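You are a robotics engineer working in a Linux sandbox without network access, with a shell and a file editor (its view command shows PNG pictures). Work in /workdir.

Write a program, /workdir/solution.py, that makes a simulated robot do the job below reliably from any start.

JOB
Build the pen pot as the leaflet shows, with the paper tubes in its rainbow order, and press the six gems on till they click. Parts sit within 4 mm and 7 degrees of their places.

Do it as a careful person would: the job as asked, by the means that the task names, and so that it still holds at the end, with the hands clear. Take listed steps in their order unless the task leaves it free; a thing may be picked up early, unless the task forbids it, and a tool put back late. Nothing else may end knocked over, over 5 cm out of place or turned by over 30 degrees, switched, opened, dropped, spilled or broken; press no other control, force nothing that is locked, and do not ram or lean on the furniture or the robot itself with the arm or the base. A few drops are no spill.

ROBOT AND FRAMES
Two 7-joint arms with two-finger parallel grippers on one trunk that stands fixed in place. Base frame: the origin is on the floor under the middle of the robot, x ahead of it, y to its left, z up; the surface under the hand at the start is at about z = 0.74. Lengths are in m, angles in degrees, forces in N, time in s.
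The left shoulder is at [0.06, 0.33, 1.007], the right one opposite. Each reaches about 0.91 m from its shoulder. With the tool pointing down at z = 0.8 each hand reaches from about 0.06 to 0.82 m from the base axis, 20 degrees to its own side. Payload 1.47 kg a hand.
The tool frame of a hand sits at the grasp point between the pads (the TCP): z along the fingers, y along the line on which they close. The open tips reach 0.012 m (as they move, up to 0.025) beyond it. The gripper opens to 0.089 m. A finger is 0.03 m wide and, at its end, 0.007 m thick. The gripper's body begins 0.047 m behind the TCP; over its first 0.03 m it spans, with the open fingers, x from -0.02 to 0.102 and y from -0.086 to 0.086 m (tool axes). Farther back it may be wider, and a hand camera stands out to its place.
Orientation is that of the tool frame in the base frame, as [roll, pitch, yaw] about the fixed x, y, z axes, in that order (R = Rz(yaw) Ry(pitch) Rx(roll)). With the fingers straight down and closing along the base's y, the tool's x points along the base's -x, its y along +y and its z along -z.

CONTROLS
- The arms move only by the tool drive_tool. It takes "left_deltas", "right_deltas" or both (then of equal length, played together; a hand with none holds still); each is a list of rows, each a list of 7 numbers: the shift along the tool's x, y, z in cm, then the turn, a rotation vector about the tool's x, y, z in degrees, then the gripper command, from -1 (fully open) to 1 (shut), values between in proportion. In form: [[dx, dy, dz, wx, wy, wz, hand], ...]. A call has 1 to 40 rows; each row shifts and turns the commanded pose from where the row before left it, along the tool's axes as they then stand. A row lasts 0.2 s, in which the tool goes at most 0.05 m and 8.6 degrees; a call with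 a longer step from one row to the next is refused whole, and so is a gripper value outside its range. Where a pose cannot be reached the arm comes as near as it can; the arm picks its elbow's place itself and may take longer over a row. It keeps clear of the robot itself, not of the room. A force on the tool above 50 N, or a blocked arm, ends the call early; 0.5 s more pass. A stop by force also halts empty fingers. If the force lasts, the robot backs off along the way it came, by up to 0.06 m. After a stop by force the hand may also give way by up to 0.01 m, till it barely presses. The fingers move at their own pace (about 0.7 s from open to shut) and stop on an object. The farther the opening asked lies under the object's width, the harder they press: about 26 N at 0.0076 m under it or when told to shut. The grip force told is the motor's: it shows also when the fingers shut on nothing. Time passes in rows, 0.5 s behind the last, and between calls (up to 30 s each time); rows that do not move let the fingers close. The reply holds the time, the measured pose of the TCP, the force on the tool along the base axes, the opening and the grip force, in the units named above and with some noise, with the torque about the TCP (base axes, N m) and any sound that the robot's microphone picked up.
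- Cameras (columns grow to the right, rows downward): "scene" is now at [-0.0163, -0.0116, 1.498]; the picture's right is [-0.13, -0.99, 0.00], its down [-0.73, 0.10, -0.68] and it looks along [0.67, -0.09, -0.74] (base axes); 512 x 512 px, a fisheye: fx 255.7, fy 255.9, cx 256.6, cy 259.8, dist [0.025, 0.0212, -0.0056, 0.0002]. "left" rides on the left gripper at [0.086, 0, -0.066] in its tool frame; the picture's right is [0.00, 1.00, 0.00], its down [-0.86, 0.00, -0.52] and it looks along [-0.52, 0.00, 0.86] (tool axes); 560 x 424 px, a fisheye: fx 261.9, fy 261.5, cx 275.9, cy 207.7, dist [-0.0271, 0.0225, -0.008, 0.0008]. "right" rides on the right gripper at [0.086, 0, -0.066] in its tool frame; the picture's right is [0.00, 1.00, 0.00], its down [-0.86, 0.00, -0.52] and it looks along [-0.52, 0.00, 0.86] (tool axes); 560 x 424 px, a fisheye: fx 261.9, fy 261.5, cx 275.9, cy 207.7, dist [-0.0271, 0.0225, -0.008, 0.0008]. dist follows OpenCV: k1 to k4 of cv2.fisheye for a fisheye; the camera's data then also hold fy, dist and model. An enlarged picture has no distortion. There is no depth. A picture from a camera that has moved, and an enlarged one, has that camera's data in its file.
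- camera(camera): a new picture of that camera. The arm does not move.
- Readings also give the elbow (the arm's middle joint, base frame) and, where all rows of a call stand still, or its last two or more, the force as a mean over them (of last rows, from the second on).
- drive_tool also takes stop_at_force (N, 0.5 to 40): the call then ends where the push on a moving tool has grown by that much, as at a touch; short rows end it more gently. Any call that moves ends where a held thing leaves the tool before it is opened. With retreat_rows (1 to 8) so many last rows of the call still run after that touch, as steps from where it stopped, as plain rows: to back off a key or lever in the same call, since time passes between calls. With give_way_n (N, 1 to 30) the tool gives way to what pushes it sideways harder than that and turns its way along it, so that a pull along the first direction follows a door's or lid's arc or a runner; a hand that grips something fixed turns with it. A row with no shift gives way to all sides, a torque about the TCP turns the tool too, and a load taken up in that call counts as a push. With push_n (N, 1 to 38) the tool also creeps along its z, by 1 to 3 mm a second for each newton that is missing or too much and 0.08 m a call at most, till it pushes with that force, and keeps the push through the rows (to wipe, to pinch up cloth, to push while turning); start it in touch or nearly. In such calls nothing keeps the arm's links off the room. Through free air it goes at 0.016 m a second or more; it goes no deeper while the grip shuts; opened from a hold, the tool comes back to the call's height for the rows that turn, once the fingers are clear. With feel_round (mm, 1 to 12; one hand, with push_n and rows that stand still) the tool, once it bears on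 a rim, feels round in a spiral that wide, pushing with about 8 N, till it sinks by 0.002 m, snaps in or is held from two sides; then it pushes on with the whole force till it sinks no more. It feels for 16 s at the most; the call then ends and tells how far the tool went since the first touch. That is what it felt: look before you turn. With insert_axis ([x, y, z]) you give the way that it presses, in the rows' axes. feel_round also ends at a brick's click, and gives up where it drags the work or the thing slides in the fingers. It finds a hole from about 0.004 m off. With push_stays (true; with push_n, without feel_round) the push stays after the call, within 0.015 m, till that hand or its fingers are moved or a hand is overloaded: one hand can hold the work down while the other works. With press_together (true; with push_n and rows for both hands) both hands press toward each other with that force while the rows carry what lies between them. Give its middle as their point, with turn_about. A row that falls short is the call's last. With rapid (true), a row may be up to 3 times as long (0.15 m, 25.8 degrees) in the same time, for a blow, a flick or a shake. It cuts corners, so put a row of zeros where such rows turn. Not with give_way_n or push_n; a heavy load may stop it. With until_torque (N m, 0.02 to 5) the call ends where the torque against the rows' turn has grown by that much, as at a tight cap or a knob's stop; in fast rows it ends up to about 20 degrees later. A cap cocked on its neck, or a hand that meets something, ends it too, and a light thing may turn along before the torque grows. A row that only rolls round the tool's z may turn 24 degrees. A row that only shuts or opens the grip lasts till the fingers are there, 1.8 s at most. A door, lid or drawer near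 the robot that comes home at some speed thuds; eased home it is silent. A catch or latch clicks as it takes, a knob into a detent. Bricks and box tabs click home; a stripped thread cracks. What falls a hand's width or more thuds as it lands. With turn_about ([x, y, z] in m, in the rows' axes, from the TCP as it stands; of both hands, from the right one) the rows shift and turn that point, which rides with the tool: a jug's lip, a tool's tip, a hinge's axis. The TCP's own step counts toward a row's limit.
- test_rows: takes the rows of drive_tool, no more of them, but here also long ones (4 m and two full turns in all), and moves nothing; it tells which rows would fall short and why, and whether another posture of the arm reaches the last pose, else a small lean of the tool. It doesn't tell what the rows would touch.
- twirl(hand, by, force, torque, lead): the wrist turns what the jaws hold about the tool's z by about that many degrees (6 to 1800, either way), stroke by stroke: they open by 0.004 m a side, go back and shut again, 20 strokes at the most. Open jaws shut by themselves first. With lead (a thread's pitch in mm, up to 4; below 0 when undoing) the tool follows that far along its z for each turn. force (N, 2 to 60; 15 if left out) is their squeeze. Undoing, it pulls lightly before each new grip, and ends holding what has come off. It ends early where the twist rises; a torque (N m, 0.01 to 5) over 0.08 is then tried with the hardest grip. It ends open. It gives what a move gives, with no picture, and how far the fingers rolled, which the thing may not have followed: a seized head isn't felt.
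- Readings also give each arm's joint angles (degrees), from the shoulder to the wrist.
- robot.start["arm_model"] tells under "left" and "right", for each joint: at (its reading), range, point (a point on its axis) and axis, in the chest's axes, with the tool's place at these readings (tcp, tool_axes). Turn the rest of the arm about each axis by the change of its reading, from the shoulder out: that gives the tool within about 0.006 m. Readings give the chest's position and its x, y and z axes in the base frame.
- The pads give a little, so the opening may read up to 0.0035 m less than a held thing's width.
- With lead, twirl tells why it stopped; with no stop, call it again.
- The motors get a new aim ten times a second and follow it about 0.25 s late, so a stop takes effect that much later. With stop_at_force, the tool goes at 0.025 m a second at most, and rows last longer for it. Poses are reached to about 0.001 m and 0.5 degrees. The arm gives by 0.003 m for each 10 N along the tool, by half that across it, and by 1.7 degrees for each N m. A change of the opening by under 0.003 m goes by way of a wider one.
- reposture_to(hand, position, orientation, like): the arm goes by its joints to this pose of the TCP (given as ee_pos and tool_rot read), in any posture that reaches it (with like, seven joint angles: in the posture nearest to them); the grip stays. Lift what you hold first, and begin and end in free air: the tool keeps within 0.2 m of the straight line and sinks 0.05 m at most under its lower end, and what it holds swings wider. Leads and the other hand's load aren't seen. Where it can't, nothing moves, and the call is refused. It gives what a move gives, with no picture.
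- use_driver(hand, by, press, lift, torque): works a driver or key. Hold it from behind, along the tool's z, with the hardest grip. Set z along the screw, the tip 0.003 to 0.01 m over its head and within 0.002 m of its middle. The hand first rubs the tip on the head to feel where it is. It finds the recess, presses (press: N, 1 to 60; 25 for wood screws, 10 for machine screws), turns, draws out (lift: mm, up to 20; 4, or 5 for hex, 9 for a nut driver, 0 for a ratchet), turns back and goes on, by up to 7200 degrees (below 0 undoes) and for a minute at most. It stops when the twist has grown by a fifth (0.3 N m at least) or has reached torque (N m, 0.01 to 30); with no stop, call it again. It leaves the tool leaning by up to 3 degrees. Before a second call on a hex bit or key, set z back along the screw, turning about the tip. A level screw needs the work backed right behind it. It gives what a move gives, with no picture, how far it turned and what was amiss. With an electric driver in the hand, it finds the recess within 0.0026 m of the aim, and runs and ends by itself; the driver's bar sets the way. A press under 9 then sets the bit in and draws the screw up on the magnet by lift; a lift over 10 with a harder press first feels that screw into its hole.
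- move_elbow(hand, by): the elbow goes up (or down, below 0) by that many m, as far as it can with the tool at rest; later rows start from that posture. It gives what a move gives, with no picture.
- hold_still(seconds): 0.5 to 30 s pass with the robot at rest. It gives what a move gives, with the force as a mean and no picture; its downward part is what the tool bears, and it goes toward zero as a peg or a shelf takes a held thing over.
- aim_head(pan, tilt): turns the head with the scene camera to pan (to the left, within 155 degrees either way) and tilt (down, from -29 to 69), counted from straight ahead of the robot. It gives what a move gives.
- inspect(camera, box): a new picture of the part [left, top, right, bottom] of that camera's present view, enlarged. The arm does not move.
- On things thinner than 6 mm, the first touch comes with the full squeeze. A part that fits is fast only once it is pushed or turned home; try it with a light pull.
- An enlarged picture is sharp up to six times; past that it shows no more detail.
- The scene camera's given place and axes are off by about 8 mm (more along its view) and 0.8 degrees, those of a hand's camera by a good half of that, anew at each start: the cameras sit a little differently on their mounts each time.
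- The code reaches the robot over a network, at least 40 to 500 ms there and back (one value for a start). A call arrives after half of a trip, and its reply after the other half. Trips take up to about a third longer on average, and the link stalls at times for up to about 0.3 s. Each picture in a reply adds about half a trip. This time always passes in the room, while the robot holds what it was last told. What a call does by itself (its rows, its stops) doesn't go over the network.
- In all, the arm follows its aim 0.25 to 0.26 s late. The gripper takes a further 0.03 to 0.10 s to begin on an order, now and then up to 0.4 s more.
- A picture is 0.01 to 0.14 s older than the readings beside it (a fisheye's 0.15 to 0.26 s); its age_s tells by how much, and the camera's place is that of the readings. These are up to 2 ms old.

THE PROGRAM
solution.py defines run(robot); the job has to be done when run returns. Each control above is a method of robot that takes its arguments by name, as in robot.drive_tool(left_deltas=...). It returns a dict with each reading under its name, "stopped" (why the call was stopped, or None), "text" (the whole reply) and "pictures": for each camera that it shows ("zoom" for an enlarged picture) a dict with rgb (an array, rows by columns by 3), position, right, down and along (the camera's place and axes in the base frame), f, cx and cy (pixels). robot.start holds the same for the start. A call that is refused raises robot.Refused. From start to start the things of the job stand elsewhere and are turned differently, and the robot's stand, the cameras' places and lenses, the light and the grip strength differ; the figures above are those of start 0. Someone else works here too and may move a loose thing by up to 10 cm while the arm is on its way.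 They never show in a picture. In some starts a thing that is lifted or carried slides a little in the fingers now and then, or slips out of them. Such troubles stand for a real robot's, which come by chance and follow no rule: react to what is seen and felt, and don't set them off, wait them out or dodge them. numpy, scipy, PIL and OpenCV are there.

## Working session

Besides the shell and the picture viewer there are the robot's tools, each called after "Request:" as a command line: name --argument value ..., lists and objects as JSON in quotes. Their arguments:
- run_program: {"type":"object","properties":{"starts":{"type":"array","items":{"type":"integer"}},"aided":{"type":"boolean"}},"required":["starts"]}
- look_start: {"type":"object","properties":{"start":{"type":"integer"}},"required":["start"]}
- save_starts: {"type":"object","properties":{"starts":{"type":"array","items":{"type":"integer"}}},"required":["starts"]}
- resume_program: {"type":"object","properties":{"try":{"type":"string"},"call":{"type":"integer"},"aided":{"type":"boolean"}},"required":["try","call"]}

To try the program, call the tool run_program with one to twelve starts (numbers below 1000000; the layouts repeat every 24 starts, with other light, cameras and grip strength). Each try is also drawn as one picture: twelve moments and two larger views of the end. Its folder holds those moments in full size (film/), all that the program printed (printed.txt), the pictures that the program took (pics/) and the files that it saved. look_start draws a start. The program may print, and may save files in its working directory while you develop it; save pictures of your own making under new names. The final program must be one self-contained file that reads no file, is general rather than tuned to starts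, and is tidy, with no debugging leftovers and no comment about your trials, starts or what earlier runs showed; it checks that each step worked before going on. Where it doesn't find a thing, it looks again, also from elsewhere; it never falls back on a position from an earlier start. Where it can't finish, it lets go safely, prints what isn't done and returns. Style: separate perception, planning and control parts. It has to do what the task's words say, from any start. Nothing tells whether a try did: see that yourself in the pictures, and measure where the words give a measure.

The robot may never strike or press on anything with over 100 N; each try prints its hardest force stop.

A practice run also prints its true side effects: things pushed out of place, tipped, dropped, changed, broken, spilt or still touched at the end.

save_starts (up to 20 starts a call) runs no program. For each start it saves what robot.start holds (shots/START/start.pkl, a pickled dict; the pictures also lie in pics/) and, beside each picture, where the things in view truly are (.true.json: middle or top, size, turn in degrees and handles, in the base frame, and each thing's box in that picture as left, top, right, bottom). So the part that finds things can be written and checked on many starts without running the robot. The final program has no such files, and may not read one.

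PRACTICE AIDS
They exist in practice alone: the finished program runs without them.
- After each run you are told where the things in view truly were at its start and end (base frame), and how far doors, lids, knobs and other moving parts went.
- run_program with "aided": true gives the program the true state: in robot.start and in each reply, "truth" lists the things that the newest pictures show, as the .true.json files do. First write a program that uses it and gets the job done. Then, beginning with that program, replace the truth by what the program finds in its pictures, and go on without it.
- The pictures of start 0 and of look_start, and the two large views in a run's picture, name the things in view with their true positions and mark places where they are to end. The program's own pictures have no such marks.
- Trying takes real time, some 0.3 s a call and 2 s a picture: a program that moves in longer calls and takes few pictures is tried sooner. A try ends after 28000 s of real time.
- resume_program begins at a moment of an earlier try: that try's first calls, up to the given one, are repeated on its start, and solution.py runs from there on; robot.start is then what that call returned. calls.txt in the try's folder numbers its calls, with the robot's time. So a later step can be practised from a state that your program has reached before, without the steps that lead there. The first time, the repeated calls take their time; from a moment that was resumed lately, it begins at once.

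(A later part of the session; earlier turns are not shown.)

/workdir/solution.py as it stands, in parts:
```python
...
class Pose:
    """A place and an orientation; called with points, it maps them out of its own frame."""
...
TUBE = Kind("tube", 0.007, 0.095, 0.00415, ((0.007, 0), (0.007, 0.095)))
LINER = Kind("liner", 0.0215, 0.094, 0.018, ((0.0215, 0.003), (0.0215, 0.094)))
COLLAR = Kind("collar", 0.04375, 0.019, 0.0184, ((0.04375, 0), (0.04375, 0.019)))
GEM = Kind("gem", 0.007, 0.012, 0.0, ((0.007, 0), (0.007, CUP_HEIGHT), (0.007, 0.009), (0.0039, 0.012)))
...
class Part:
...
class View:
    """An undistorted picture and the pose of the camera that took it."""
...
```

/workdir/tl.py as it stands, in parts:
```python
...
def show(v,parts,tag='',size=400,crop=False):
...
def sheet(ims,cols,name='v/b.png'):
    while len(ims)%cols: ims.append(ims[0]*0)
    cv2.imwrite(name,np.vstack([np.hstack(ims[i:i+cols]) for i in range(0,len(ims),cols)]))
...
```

Request:
run_program --starts '[1,2,5,7]'

```text
start 1: the program ran to its end; ended at 1065 s after 836 calls; force stops 0; side effects: none; picture: runs/018_start1/film.png
truly, at the start (base frame, m): paper tube middle [0.64, 0.15, 0.795], turned -90.0 degrees; paper tube middle [0.64, -0.195, 0.795], turned -90.0 degrees; paper tube middle [0.71, 0.085, 0.795], turned -90.0 degrees; paper tube middle [0.71, -0.26, 0.795], turned -90.0 degrees; paper tube middle [0.71, 0.215, 0.795], turned -90.0 degrees; paper tube middle [0.64, -0.325, 0.795], turned -90.0 degrees; paper tube middle [0.71, -0.195, 0.795], turned -90.0 degrees; paper tube middle [0.71, 0.15, 0.795], turned -90.0 degrees; paper tube middle [0.64, -0.26, 0.795], turned -90.0 degrees; paper tube middle [0.64, 0.085, 0.795], turned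 -90.0 degrees; paper tube middle [0.71, -0.325, 0.795], turned -90.0 degrees; paper tube middle [0.64, 0.215, 0.795], turned -90.0 degrees; card liner middle [0.658, 0.299, 0.795], turned 9.0 degrees; stud collar middle [0.51, 0.224, 0.76], turned -80.0 degrees; press-on gem middle [0.547, 0.005, 0.754], turned -35.0 degrees; press-on gem middle [0.538, -0.027, 0.754], turned -94.0 degrees
truly, at the end (base frame, m): paper tube middle [0.645, -0.025, 0.807], turned -83.0 degrees; paper tube middle [0.66, -0.081, 0.807], turned -86.0 degrees; paper tube middle [0.619, -0.04, 0.807], turned -79.0 degrees; paper tube middle [0.675, -0.055, 0.807], turned -89.0 degrees; paper tube middle [0.71, 0.215, 0.795], turned -90.0 degrees; paper tube middle [0.66, -0.029, 0.807], turned -101.0 degrees; paper tube middle [0.644, -0.085, 0.807], turned -91.0 degrees; paper tube middle [0.63, -0.029, 0.807], turned -90.0 degrees; paper tube middle [0.671, -0.07, 0.807], turned -83.0 degrees; paper tube middle [0.615, -0.054, 0.807], turned -90.0 degrees; paper tube middle [0.671, -0.04, 0.807], turned -90.0 degrees; paper tube middle [0.64, 0.215, 0.795], turned -90.0 degrees; card liner middle [0.658, 0.299, 0.795], turned 9.0 degrees; stud collar middle [0.51, 0.224, 0.76], turned -80.0 degrees; press-on gem middle [0.547, 0.005, 0.754], turned -35.0 degrees; press-on gem middle [0.538, -0.027, 0.754], turned -94.0 degrees
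 9  
[ 903.9 #704]   v214 notice 9  
[ 906.9 #706]   v215 notice 9  
[ 909.3 #708]   v216 notice 10 NEW blue tube[711.3 217.1]:0.74 
[ 909.3 #708] STEP 10 blue tube foot[711.3 217.1 748.1] top[711.3 217.1 843.1] tilt 0.0 yaw 0.0 sc 0.74
[ 911.2 #710]   v217 notice 10 NEW blue tube[698.8 217. ]:0.66 GONE blue tube[711.3 217.1]:0.74
[ 913.1 #712]   v218 sight None 
the blue tube is not where it was seen; trying again
[ 918.8 #720]   v219 notice 9 NEW gem[ 601.3 -380.4]:0.67 GONE gem[ 594.6 -385. ]:1.00
[ 921.2 #725]   v220 notice 9  
[ 926.1 #727]   v221 notice 9  
[ 928.5 #729]   v222 notice 9  
[ 931.5 #731]   v223 notice 9  
[ 933.9 #733]   v224 notice 9  
[ 942.5 #738]   v225 notice 9  
[ 945.7 #740]   v226 notice 9  
[ 948.7 #742]   v227 notice 9  
[ 951.1 #744]   v228 notice 9  
[ 959.1 #749]   v229 notice 9  
[ 961.5 #751]   v230 notice 9  
[ 964.6 #753]   v231 notice 9  
[ 967.0 #755]   v232 notice 9  
[ 974.5 #760]   v233 notice 9  
[ 976.9 #762]   v234 notice 9  
[ 979.9 #764]   v235 notice 9  
[ 982.4 #766]   v236 notice 10 NEW blue tube[710.7 217.1]:0.76 
[ 982.4 #766] STEP 10 blue tube foot[710.7 217.1 748.1] top[710.7 217.1 843.1] tilt 0.0 yaw 0.0 sc 0.76
[ 984.2 #768]   v237 notice 10 NEW blue tube[697.8 216.5]:0.64 GONE blue tube[710.7 217.1]:0.76
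[ 986.2 #770]   v238 sight None 
the blue tube is not where it was seen; trying again
[ 991.8 #778]   v239 notice 9 NEW gem[ 601.3 -380.4]:0.67 GONE gem[ 594.5 -385. ]:1.00
[ 994.2 #783]   v240 notice 9  
[ 999.1 #785]   v241 notice 9 NEW gem[ 594.4 -385. ]:0.96 GONE gem[ 601.2 -380.5]:0.65
[1001.5 #787]   v242 notice 9  
[1004.5 #789]   v243 notice 9  
[1006.9 #791]   v244 notice 9  
[1015.7 #796]   v245 notice 9  
[1018.1 #798]   v246 notice 9  
[1021.1 #800]   v247 notice 9  
[1023.5 #802]   v248 notice 9  
[1031.6 #807]   v249 notice 9  
[1034.0 #809]   v250 notice 9  
[1037.2 #811]   v251 notice 9  
[1039.6 #813]   v252 notice 9  
[1046.9 #818]   v253 notice 9  
[1049.3 #820]   v254 notice 9  
[1052.3 #822]   v255 notice 9  
[1054.7 #824]   v256 notice 10 NEW blue tube[710.5 216.2]:0.71 
[1054.7 #824] STEP 10 blue tube foot[710.5 216.2 748.1] top[710.5 216.2 843.1] tilt 0.0 yaw 0.0 sc 0.71
[1056.8 #826]   v257 notice 10 NEW blue tube[699.6 217.8]:0.65 GONE blue tube[710.5 216.2]:0.71
[1058.7 #828]   v258 sight None 
the blue tube is not where it was seen; trying again
[1064.3 #836]   v259 notice 9  
Not done: blue tube, purple tube, liner, collar, gem, gem, gem, gem, gem, gem
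[1064.3 #836] end

start 2: the program ran to its end; ended at 1007 s after 678 calls; force stops 0; side effects: none; picture: runs/018_start2/film.png
truly, at the start (base frame, m): paper tube middle [0.64, 0.15, 0.795], turned -90.0 degrees; paper tube middle [0.64, -0.195, 0.795], turned -90.0 degrees; paper tube middle [0.71, 0.085, 0.795], turned -90.0 degrees; paper tube middle [0.71, -0.26, 0.795], turned -90.0 degrees; paper tube middle [0.71, 0.215, 0.795], turned -90.0 degrees; paper tube middle [0.64, -0.325, 0.795], turned -90.0 degrees; paper tube middle [0.71, -0.195, 0.795], turned -90.0 degrees; paper tube middle [0.71, 0.15, 0.795], turned -90.0 degrees; paper tube middle [0.64, -0.26, 0.795], turned -90.0 degrees; paper tube middle [0.64, 0.085, 0.795], turned -90.0 degrees; paper tube middle [0.71, -0.325, 0.795], turned -90.0 degrees; paper tube middle [0.64, 0.215, 0.795], turned -90.0 degrees; card liner middle [0.469, -0.036, 0.795], turned -66.0 degrees; stud collar middle [0.47, 0.124, 0.76], turned 5.0 degrees; press-on gem middle [0.661, -0.377, 0.754], turned -53.0 degrees; press-on gem middle [0.533, 0.009, 0.754], turned 80.0 degrees
truly, at the end (base frame, m): paper tube middle [0.645, -0.025, 0.807], turned -93.0 degrees; paper tube middle [0.659, -0.081, 0.807], turned -79.0 degrees; paper tube middle [0.619, -0.04, 0.807], turned -77.0 degrees; paper tube middle [0.675, -0.055, 0.807], turned -28.0 degrees; paper tube middle [0.671, -0.04, 0.807], turned -97.0 degrees; paper tube middle [0.66, -0.029, 0.807], turned -101.0 degrees; paper tube middle [0.645, -0.085, 0.807], turned -79.0 degrees; paper tube middle [0.63, -0.029, 0.807], turned -84.0 degrees; paper tube middle [0.671, -0.07, 0.807], turned -83.0 degrees;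 paper tube middle [0.615, -0.054, 0.807], turned -98.0 degrees; paper tube middle [0.619, -0.07, 0.807], turned -165.0 degrees; paper tube middle [0.64, 0.215, 0.795], turned -90.0 degrees; card liner middle [0.469, -0.036, 0.795], turned -66.0 degrees; stud collar middle [0.47, 0.124, 0.76], turned 5.0 degrees; press-on gem middle [0.661, -0.377, 0.754], turned -53.0 degrees; press-on gem middle [0.533, 0.009, 0.754], turned 80.0 degrees
15.3 843.4] tilt 0.3 yaw 0.0 sc 0.96 d_top[11.3 -2.7  0. ] d_foot[11.7 -2.8  0. ]
[ 824.0 #548]   v156 sight None 
the purple tube is not where it was seen; trying again
[ 830.3 #556]   v157 notice 8  
[ 834.0 #561]   v158 notice 8  
[ 840.0 #563]   v159 notice 8 NEW gem[ 661.8 -377. ]:0.91 GONE gem[ 668.4 -381.9]:0.63
[ 842.8 #565]   v160 notice 8  
[ 846.3 #567]   v161 notice 8  
[ 849.2 #569]   v162 notice 8  
[ 857.4 #574]   v163 notice 8 NEW collar[471.1 123.5]:1.00 GONE collar[462.8 124.5]:0.88
[ 860.3 #576]   v164 notice 8  
[ 863.8 #578]   v165 notice 8  
[ 866.6 #580]   v166 notice 8  
[ 875.7 #585]   v167 notice 8  
[ 878.5 #587]   v168 notice 8  
[ 882.0 #589]   v169 notice 8  
[ 884.8 #591]   v170 notice 8  
[ 893.1 #596]   v171 notice 8  
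[ 896.0 #598]   v172 notice 8  
[ 899.3 #600]   v173 notice 8  
[ 902.1 #602]   v174 notice 8  
no purple tube is to be found; trying again
[ 908.6 #610]   v175 notice 9 NEW purple tube[638.3 218.5]:0.90 collar[462.5 124.5]:0.88 gem[ 668.4 -381.9]:0.63 GONE collar[470.8 123.6]:0.97 gem[ 661.8 -377.2]:0.90
[ 908.6 #610] STEP 11 purple tube foot[638.3 218.5 748.3] top[638.3 218.5 843.3] tilt 0.0 yaw 0.0 sc 0.90
[ 915.0 #612]   v176 notice 9 NEW purple tube[628.3 218.3]:0.60 GONE purple tube[638.3 218.5]:0.90
[ 917.4 #614]   v177 sight purple tube foot[640.5 215.2 748.4] top[640.  215.2 843.4] tilt 0.3 yaw 0.0 sc 0.97 d_top[11.7 -3.1  0. ] d_foot[12.2 -3.1  0. ]
[ 920.3 #616]   v178 sight None 
the purple tube is not where it was seen; trying again
[ 926.7 #624]   v179 notice 8  
[ 930.4 #629]   v180 notice 8  
[ 936.4 #631]   v181 notice 8 NEW gem[ 662.1 -377.1]:0.90 GONE gem[ 668.5 -382. ]:0.64
[ 939.3 #633]   v182 notice 8  
[ 942.7 #635]   v183 notice 8  
[ 945.5 #637]   v184 notice 8  
[ 953.8 #642]   v185 notice 8 NEW collar[471.  123.6]:1.00 GONE collar[462.6 124.7]:0.89
[ 956.6 #644]   v186 notice 8  
[ 960.1 #646]   v187 notice 8  
[ 962.9 #648]   v188 notice 8  
[ 972.0 #653]   v189 notice 8  
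[ 974.8 #655]   v190 notice 8  
[ 978.2 #657]   v191 notice 8  
[ 981.0 #659]   v192 notice 8  
[ 989.3 #664]   v193 notice 8  
[ 992.2 #666]   v194 notice 8  
[ 995.7 #668]   v195 notice 8  
[ 998.6 #670]   v196 notice 8  
no purple tube is to be found; trying again
[1005.1 #678]   v197 notice 9 NEW purple tube[638.3 218.5]:0.90 collar[462.8 124.5]:0.88 gem[ 668.5 -382. ]:0.64 GONE collar[471.3 123.8]:1.00 gem[ 662. -377.]:0.91
Not done: purple tube, liner, collar, gem, gem, gem, gem, gem, gem
[1005.1 #678] end

start 5: the program ran to its end; ended at 287 s after 200 calls; force stops 0; side effects: none; picture: runs/018_start5/film.png
truly, at the start (base frame, m): paper tube middle [0.69, 0.25, 0.795], turned -90.0 degrees; paper tube middle [0.69, -0.095, 0.795], turned -90.0 degrees; paper tube middle [0.76, 0.185, 0.795], turned -90.0 degrees; paper tube middle [0.76, -0.16, 0.795], turned -90.0 degrees; paper tube middle [0.76, 0.315, 0.795], turned -90.0 degrees; paper tube middle [0.69, -0.225, 0.795], turned -90.0 degrees; paper tube middle [0.76, -0.095, 0.795], turned -90.0 degrees; paper tube middle [0.76, 0.25, 0.795], turned -90.0 degrees; paper tube middle [0.69, -0.16, 0.795], turned -90.0 degrees; paper tube middle [0.69, 0.185, 0.795], turned -90.0 degrees; paper tube middle [0.76, -0.225, 0.795], turned -90.0 degrees; paper tube middle [0.69, 0.315, 0.795], turned -90.0 degrees; card liner middle [0.635, 0.193, 0.795], turned 99.0 degrees; stud collar middle [0.551, 0.107, 0.76], turned 5.0 degrees; press-on gem middle [0.69, -0.029, 0.754], turned 125.0 degrees; press-on gem middle [0.512, -0.171, 0.754], turned 154.0 degrees
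truly, at the end (base frame, m): paper tube middle [0.69, 0.25, 0.795], turned -90.0 degrees; paper tube middle [0.69, -0.095, 0.795], turned -90.0 degrees; paper tube middle [0.76, 0.185, 0.795], turned -90.0 degrees; paper tube middle [0.76, -0.16, 0.795], turned -90.0 degrees; paper tube middle [0.76, 0.315, 0.795], turned -90.0 degrees; paper tube middle [0.69, -0.225, 0.795], turned -90.0 degrees; paper tube middle [0.76, -0.095, 0.795], turned -90.0 degrees; paper tube middle [0.76, 0.25, 0.795], turned -90.0 degrees; paper tube middle [0.69, -0.16, 0.795], turned -90.0 degrees; paper tube middle [0.69, 0.185, 0.795], turned -90.0 degrees; paper tube middle [0.76, -0.225, 0.795], turned -90.0 degrees; paper tube middle [0.69, 0.315, 0.795], turned -90.0 degrees; card liner middle [0.635, 0.193, 0.795], turned 99.0 degrees; stud collar middle [0.551, 0.107, 0.76], turned 5.0 degrees; press-on gem middle [0.62, -0.043, 0.754], turned 126.0 degrees; press-on gem middle [0.512, -0.171, 0.754], turned 154.0 degrees
  
[ 169.0 #110]   v33 notice 18  
[ 171.7 #112]   v34 notice 18  
[ 174.9 #114]   v35 notice 19 NEW red tube[751.7 -99.4]:0.63 
[ 174.9 #114] STEP 0 red tube foot[751.7 -99.4 748.1] top[751.7 -99.4 843.1] tilt 0.0 yaw 0.0 sc 0.63
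[ 176.9 #116]   v36 notice 19 NEW green tube[ 755.  -172.3]:0.63 GONE green tube[ 761.9 -156.8]:0.69
[ 179.1 #118]   v37 sight None 
the red tube is not where it was seen; trying again
[ 185.4 #126]   v38 notice 19 NEW red tube[690.8 246.5]:0.97 green tube[ 761.9 -156.8]:0.68 GONE green tube[690.7 180.1]:0.41
[ 185.4 #126] STEP 0 red tube foot[690.8 246.5 748.1] top[690.8 246.5 843.1] tilt 0.0 yaw 0.0 sc 0.97
[ 192.1 #128]   v39 notice 19 NEW red tube[678.9 254. ]:0.62 blue tube[760.8 326.4]:0.75 GONE red tube[690.8 246.5]:0.97 blue tube[759.6 312.5]:0.89
[ 194.3 #130]   v40 sight red tube foot[690.1 250.2 748.1] top[689.3 250.2 843.1] tilt 0.5 yaw 0.0 sc 0.98 d_top[10.4 -3.9  0. ] d_foot[11.2 -3.9  0. ]
[ 196.9 #132]   v41 sight None 
the red tube is not where it was seen; trying again
[ 202.8 #140]   v42 notice 18 NEW blue tube[759.6 312.5]:0.89 GONE blue tube[760.8 326.4]:0.75
[ 206.9 #145]   v43 notice 18  
[ 213.2 #147]   v44 notice 18  
[ 215.9 #149]   v45 notice 18  
[ 219.1 #151]   v46 notice 18  
[ 221.8 #153]   v47 notice 18  
[ 229.5 #158]   v48 notice 18  
[ 232.2 #160]   v49 notice 18 NEW green tube[688.3 185.6]:0.85 GONE green tube[ 755.  -172.3]:0.63
[ 235.6 #162]   v50 notice 18  
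[ 238.2 #164]   v51 notice 18  
[ 247.1 #169]   v52 notice 18  
[ 249.7 #171]   v53 notice 18  
[ 253.0 #173]   v54 notice 19 NEW red tube[755.  -97.8]:0.63 
[ 253.0 #173] STEP 0 red tube foot[755.  -97.8 748.1] top[755.  -97.8 843.1] tilt 0.0 yaw 0.0 sc 0.63
[ 254.8 #175]   v55 notice 19 NEW red tube[744.5 -97.8]:0.59 GONE red tube[755.  -97.8]:0.63
[ 256.9 #177]   v56 sight None 
the red tube is not where it was seen; trying again
[ 263.2 #185]   v57 notice 20 NEW red tube[690.8 246.5]:0.98 red tube[759.  -91.3]:0.72 
[ 263.2 #185] STEP 0 red tube foot[759.  -91.3 748.1] top[759.  -91.3 843.1] tilt 0.0 yaw 0.0 sc 0.72
[ 270.7 #187]   v58 notice 19  GONE red tube[759.  -91.3]:0.72
[ 279.8 #192]   v59 sight None 
the red tube is not where it was seen; trying again
[ 285.6 #200]   v60 notice 19 NEW red tube[759.  -91.3]:0.72 
Not done: red tube, orange tube, yellow tube, green tube, blue tube, purple tube, red tube, orange tube, yellow tube, green tube, blue tube, purple tube, liner, collar, gem, gem, gem, gem, gem, gem
[ 285.6 #200] end

start 7: the program ran to its end; ended at 25 s after 16 calls; force stops 0; side effects: none; picture: runs/018_start7/film.png
truly, at the start (base frame, m): paper tube middle [0.54, 0.15, 0.795], turned -90.0 degrees; paper tube middle [0.54, -0.195, 0.795], turned -90.0 degrees; paper tube middle [0.61, 0.085, 0.795], turned -90.0 degrees; paper tube middle [0.61, -0.26, 0.795], turned -90.0 degrees; paper tube middle [0.61, 0.215, 0.795], turned -90.0 degrees; paper tube middle [0.54, -0.325, 0.795], turned -90.0 degrees; paper tube middle [0.61, -0.195, 0.795], turned -90.0 degrees; paper tube middle [0.61, 0.15, 0.795], turned -90.0 degrees; paper tube middle [0.54, -0.26, 0.795], turned -90.0 degrees; paper tube middle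 [0.54, 0.085, 0.795], turned -90.0 degrees; paper tube middle [0.61, -0.325, 0.795], turned -90.0 degrees; paper tube middle [0.54, 0.215, 0.795], turned -90.0 degrees; card liner middle [0.444, 0.142, 0.795], turned 66.0 degrees; stud collar middle [0.456, 0.271, 0.76], turned -18.0 degrees; press-on gem middle [0.328, -0.124, 0.746], turned 115.0 degrees; press-on gem middle [0.527, -0.144, 0.754], turned -84.0 degrees
truly, at the end (base frame, m): paper tube middle [0.54, 0.15, 0.795], turned -90.0 degrees; paper tube middle [0.54, -0.195, 0.795], turned -90.0 degrees; paper tube middle [0.61, 0.085, 0.795], turned -90.0 degrees; paper tube middle [0.61, -0.26, 0.795], turned -90.0 degrees; paper tube middle [0.61, 0.215, 0.795], turned -90.0 degrees; paper tube middle [0.54, -0.325, 0.795], turned -90.0 degrees; paper tube middle [0.61, -0.195, 0.795], turned -90.0 degrees; paper tube middle [0.61, 0.15, 0.795], turned -90.0 degrees; paper tube middle [0.54, -0.26, 0.795], turned -90.0 degrees; paper tube middle [0.54, 0.085, 0.795], turned -90.0 degrees; paper tube middle [0.61, -0.325, 0.795], turned -90.0 degrees; paper tube middle [0.54, 0.215, 0.795], turned -90.0 degrees; card liner middle [0.444, 0.142, 0.795], turned 66.0 degrees; stud collar middle [0.456, 0.271, 0.76], turned -18.0 degrees; press-on gem middle [0.328, -0.124, 0.746], turned 115.0 degrees; press-on gem middle [0.527, -0.144, 0.754], turned -84.0 degrees
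[   7.1 #7]   v0 notice 20  
the left arm did not get through: it fell short
Traceback (most recent call last):
  File "solution.py", line 1759, in run
    try: _run(robot)
         ~~~~^^^^^^^
  File "solution.py", line 1684, in run
    builder.use(None)
    ~~~~~~~~~~~^^^^^^
  File "solution.py", line 1406, in use
    arm.park(self.bench)
    ~~~~~~~~^^^^^^^^^^^^
  File "solution.py", line 1377, in park
    self.follow([drawn_in(bench, self.side, self.aim.shifted(0.06 * UP), self.opening)], rest=0)
    ~~~~~~~~~~~^^^^^^^^^^^^^^^^^^^^^^^^^^^^^^^^^^^^^^^^^^^^^^^^^^^^^^^^^^^^^^^^^^^^^^^^^^^^^^^^^
  File "solution.py", line 1338, in follow
    raise Trouble(f"the {self.side} arm did not get through: {reply['stopped'] or 'it fell short'}")
<run_path>.Trouble: the left arm did not get through: it fell short
[  25.3 #16] end
```

```bash
cd /workdir; wc -l src/* solution.py; cat > sv.py <<'E'
"""sv.py run [indices or tag] : sheet of saved views with fits"""
from tl import *
KINDS={k.name:k for k in(TUBE,LINER,COLLAR,GEM)}
def load(run): return pickle.load(open(f'runs/{run}/views.pkl','rb'))
def view_of(d): return View(cv2.imdecode(d['jpg'],1).astype(np.float32)*1.5,Pose(*d['camera']),d['f'],d['c'],d['tool'] and Pose(*d['tool']))
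def parts_of(d,key): return [Part(KINDS[k],c,Pose(p,R),s) for k,c,p,R,s in d.get(key,[])]
if __name__=='__main__':
    ims=[]; size=400; cols=5; V=None
    for a in sys.argv[1:]:
        if a.startswith('s='): size=int(a[2:]); continue
        if a.startswith('c='): cols=int(a[2:]); continue
        if '_start' in a: V=load(a); continue
        idx=[int(a)] if a.isdigit() else range(*map(int,a.split(':'))) if ':' in a else [i for i,d in enumerate(V) if d['tag']==a]
        for i in idx:
            if i<len(V): ims.append(show(view_of(V[i]),parts_of(V[i],'got'),f"{i} {V[i]['tag']}",size))
    sheet(ims,min(cols,len(ims)))
E
python sv.py 018_start1 216 217 218 018_start2 176 177 178 018_start5 36 37 40 41 018_start1 0 1:10; head -60 runs/018_start1/printed.txt | cut -c1-230; cat runs/018_start7/calls.txt
```

```text
   218 src/a_kit.py
   613 src/b_perception.py
   396 src/c_planning.py
   154 src/d_control.py
   308 src/e_job.py
  1761 solution.py
  3450 total
[   9.0 #7]   v0 notice 19  
[  53.9 #30] calib [72, 72, 72, 72, 63, 72, 72, 72, 70, 62] base [645.1 -54.9 748.1] -0.01 misfit 0.10 [(array([-3.8,  2.6,  3. ]), array([ 1. , -3.9, -1.9])), (array([-3.1, -0.1,  3.4]), array([-3.2,  1.2,  1.9]))]
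[  53.9 #30]   v11 notice 19  
[  53.9 #30] STEP 0 red tube foot[ 711.7 -191.3  748.1] top[ 711.7 -191.3  843.1] tilt 0.0 yaw 0.0 sc 0.86
[  60.6 #33]   v12 notice 20 NEW gem[ 758.6 -275.4]:0.98 
[  62.6 #35]   v13 sight red tube foot[ 710.4 -194.5  748.1] top[ 710.  -194.8  843.1] tilt 0.3 yaw -0.0 sc 0.99 d_top[ 1.8 -0.1  0. ] d_foot[2.2 0.2 0. ]
[  66.9 #37]   took right twist 18 lean 12 open 0.0137 direct
[  69.3 #39]   v14 measure_held red tube foot[646.3 -96.3 875.5] top[643.6 -97.6 970.5] tilt 1.8 yaw 0.0 sc 0.86 d_top[-0.9 -0.7  0.3] d_foot[1.8 0.6 0.4]
[  74.8 #42]   guarded from [ 0.1  0.2 13.4] to [-0.7  0.3 -0.4] F [-0.1, -0.3, 0.3] twist 7
[  77.2 #45]   v15 measure_at red tube foot[645.2 -84.4 762.2] top[645.3 -84.3 857.2] tilt 0.1 yaw -0.0 sc 0.98 d_top[0.2 0.2 2. ] d_foot[0.1 0.2 2. ]
[  77.2 #45] STEP 1 orange tube foot[ 643.5 -192.7  748.1] top[ 643.5 -192.7  843.1] tilt 0.0 yaw 0.0 sc 0.94
[  79.1 #47]   v16 notice 19 NEW green tube[ 709.7 -262. ]:0.90 purple tube[ 641.3 -327. ]:0.98 GONE green tube[ 714.5 -255.5]:0.70 purple tube[ 640.8 -318.1]:0.63
[  81.2 #49]   v17 sight orange tube foot[ 640.7 -195.   748.1] top[ 640.5 -195.1  843.1] tilt 0.2 yaw 0.0 sc 1.00 d_top[ 0.7 -1.7  0. ] d_foot[ 0.9 -1.5  0. ]
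[  85.5 #51]   took right twist 17 lean 6 open 0.0141 direct
[  88.0 #53]   v18 measure_held orange tube foot[667.5 -90.7 876.9] top[665.9 -91.9 971.9] tilt 1.2 yaw -0.0 sc 0.84 d_top[-0.5 -0.4  0.5] d_foot[1.1 0.9 0.5]
[  93.4 #56]   guarded from [-0.2  0.4 13.4] to [ 0.  -0.5 -0.6] F [-0.3, -0.2, 0.2] twist 7
[  95.8 #59]   v19 measure_at orange tube foot[660.3 -80.9 761.5] top[660.6 -80.8 856.5] tilt 0.2 yaw -0.0 sc 0.96 d_top[ 0.7 -0.2  1.4] d_foot[ 0.4 -0.4  1.4]
[  95.8 #59] STEP 2 yellow tube foot[ 643.4 -255.7  748.1] top[ 643.4 -255.7  843.1] tilt 0.0 yaw 0.0 sc 0.78
[  98.1 #61]   v20 notice 18 NEW green tube[ 711.7 -270.3]:0.52 GONE green tube[ 709.7 -262. ]:0.90
[ 100.2 #63]   v21 sight yellow tube foot[ 640.3 -259.6  748.1] top[ 640.2 -259.7  843.1] tilt 0.1 yaw 0.0 sc 1.00 d_top[2.  0.2 0. ] d_foot[2.1 0.4 0. ]
[ 104.5 #65]   took right twist 23 lean 6 open 0.0133 direct
[ 107.5 #67]   v22 measure_held yellow tube foot[684.8 -76.5 878.2] top[683.1 -77.4 973.1] tilt 1.2 yaw -0.0 sc 0.85 d_top[ 0.  -0.2  0.4] d_foot[1.7 1.2 0.4]
[ 112.9 #70]   guarded from [-0.1  0.5 12.9] to [-0.9  0.9 -1.1] F [-0.1, -0.1, -0.4] twist 7
[ 115.3 #73]   v23 measure_at yellow tube foot[671.3 -69.2 762.2] top[671.5 -69.1 857.2] tilt 0.1 yaw -0.0 sc 1.00 d_top[0.8 0.6 2.1] d_foot[0.5 0.5 2.1]
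[ 115.3 #73] STEP 3 green tube foot[ 711.7 -270.3  748.1] top[ 711.7 -270.3  843.1] tilt 0.0 yaw 0.0 sc 0.52
[ 117.8 #75]   v24 notice 17 NEW green tube[ 698.6 -264.2]:0.62 GONE green tube[ 711.7 -270.3]:0.52
[ 119.9 #77]   v25 sight None 
the green tube is not where it was seen; trying again
[ 125.8 #85]   v26 notice 16 NEW green tube[ 714.5 -255.5]:0.83 blue tube[ 714.5 -319.3]:0.75 purple tube[ 648.7 -321.6]:0.81 GONE blue tube[ 710.6 -327.1]:0.74 purple tube[ 640.9 -325.9]:0.87 gem[ 758.5 -275.1]:1.00
[ 125.8 #85] STEP 3 green tube foot[ 714.5 -255.5  748.1] top[ 714.5 -255.5  843.1] tilt 0.0 yaw 0.0 sc 0.83
[ 131.5 #87]   v27 notice 16 NEW blue tube[ 709.  -326.9]:0.99 gem[ 758.7 -275.8]:1.00 GONE green tube[ 714.5 -255.5]:0.83 blue tube[ 714.5 -319.3]:0.75
[ 135.2 #89]   v28 sight green tube foot[640.4  85.4 748.1] top[639.8  85.1 843.1] tilt 0.4 yaw -0.0 sc 0.94 d_top[4.  3.5 0. ] d_foot[4.6 3.8 0. ]
[ 137.6 #91]   v29 sight None 
the green tube is not where it was seen; trying again
[ 143.4 #99]   v30 notice 15 NEW green tube[ 714.5 -255.5]:0.82 blue tube[ 714.5 -319.3]:0.76 GONE blue tube[ 709.  -326.9]:0.99 gem[ 758.7 -275.8]:1.00
[ 143.4 #99] STEP 3 green tube foot[ 714.5 -255.5  748.1] top[ 714.5 -255.5  843.1] tilt 0.0 yaw 0.0 sc 0.82
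[ 149.2 #101]   v31 notice 15 NEW blue tube[ 708.5 -325.5]:1.00 gem[ 758.3 -275.5]:1.00 GONE green tube[ 714.5 -255.5]:0.82 blue tube[ 714.5 -319.3]:0.76
[ 151.2 #103]   v32 sight green tube foot[ 710.6 -259.6  748.1] top[ 710.2 -259.7  843.1] tilt 0.2 yaw -0.0 sc 0.99 d_top[-4.3 -4.2  0. ] d_foot[-4.  -4.1  0. ]
[ 153.6 #105]   v33 sight green tube foot[ 710.7 -259.7  748.1] top[ 710.2 -259.7  843.1] tilt 0.3 yaw -0.0 sc 0.97 d_top[ 0. -0. -0.] d_foot[ 0.1 -0.1 -0. ]
[ 157.9 #107]   took right twist 9 lean 12 open 0.0138 direct
[ 160.9 #109]   v34 measure_held green tube foot[687.4 -54.6 877.4] top[685.3 -54.7 972.4] tilt 1.2 yaw 0.4 sc 0.87 d_top[-0.6 -0.4  0.4] d_foot[ 1.6 -0.3  0.5]
[ 168.8 #114]   guarded from [-0.3 -0.2 13.3] to [-0.2 -0.1 -0.6] F [0.7, 0.3, 0.0] twist -9
[ 171.1 #117]   v35 measure_at green tube foot[675.1 -54.6 762.1] top[675.5 -54.5 857.1] tilt 0.3 yaw -0.0 sc 0.99 d_top[0.8 0.4 2. ] d_foot[0.4 0.3 2. ]
[ 171.1 #117] STEP 4 blue tube foot[ 708.5 -325.5  748.1] top[ 708.5 -325.5  843.1] tilt 0.0 yaw 0.0 sc 1.00
[ 173.8 #119]   v36 notice 15 NEW blue tube[ 690.9 -328.8]:0.59 purple tube[ 638.9 -323.6]:1.00 GONE blue tube[ 708.5 -325.5]:1.00 purple tube[ 648.7 -321.6]:0.81
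[ 175.8 #121]   v37 sight None 
the blue tube is not where it was seen; trying again
[ 181.4 #129]   v38 notice 15 NEW blue tube[ 714.5 -319.3]:0.83 purple tube[ 648.7 -321.6]:0.81 GONE purple tube[ 638.9 -323.6]:1.00
[ 181.4 #129] STEP 4 blue tube foot[ 714.5 -319.3  748.1] top[ 714.5 -319.3  843.1] tilt 0.0 yaw 0.0 sc 0.83
[ 186.9 #131]   v39 notice 14 NEW purple tube[ 640.5 -324. ]:1.00 GONE blue tube[ 714.5 -319.3]:0.83 purple tube[ 648.7 -321.6]:0.81
[ 195.7 #136]   v40 sight None 
the blue tube is not where it was seen; trying again
[ 201.4 #144]   v41 notice 14 NEW blue tube[ 714.5 -319.3]:0.82 purple tube[ 648.7 -321.6]:0.82 GONE purple tube[ 640.5 -324. ]:1.00
[ 201.4 #144] STEP 4 blue tube foot[ 714.5 -319.3  748.1] top[ 714.5 -319.3  843.1] tilt 0.0 yaw 0.0 sc 0.82
[ 207.1 #146]   v42 notice 13 NEW purple tube[ 640.2 -324.4]:1.00 GONE blue tube[ 714.5 -319.3]:0.82 purple tube[ 648.7 -321.6]:0.82
[ 209.2 #148]   v43 sight blue tube foot[ 710.6 -324.7  748.1] top[ 710.2 -324.8  843.1] tilt 0.2 yaw -0.0 sc 1.00 d_top[-4.3 -5.5  0. ] d_foot[-3.9 -5.4  0. ]
[ 211.6 #150]   v44 sight None 
the blue tube is not where it was seen; trying again
[ 217.2 #158]   v45 notice 13 NEW purple tube[ 648.7 -321.6]:0.81 GONE purple tube[ 640.2 -324.4]:1.00
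[ 220.3 #163]   v46 notice 13  
1 3.0 s reposture_to
2 5.8 s reposture_to
3 7.1 s aim_head
4 7.2 s camera
5 7.4 s inspect
6 7.5 s inspect
7 7.7 s inspect
8 13.8 s drive_tool
9 13.9 s inspect
10 17.5 s drive_tool
11 17.6 s inspect
12 20.1 s drive_tool
13 20.2 s inspect
14 23.1 s drive_tool
15 24.0 s drive_tool
16 25.3 s drive_tool
```

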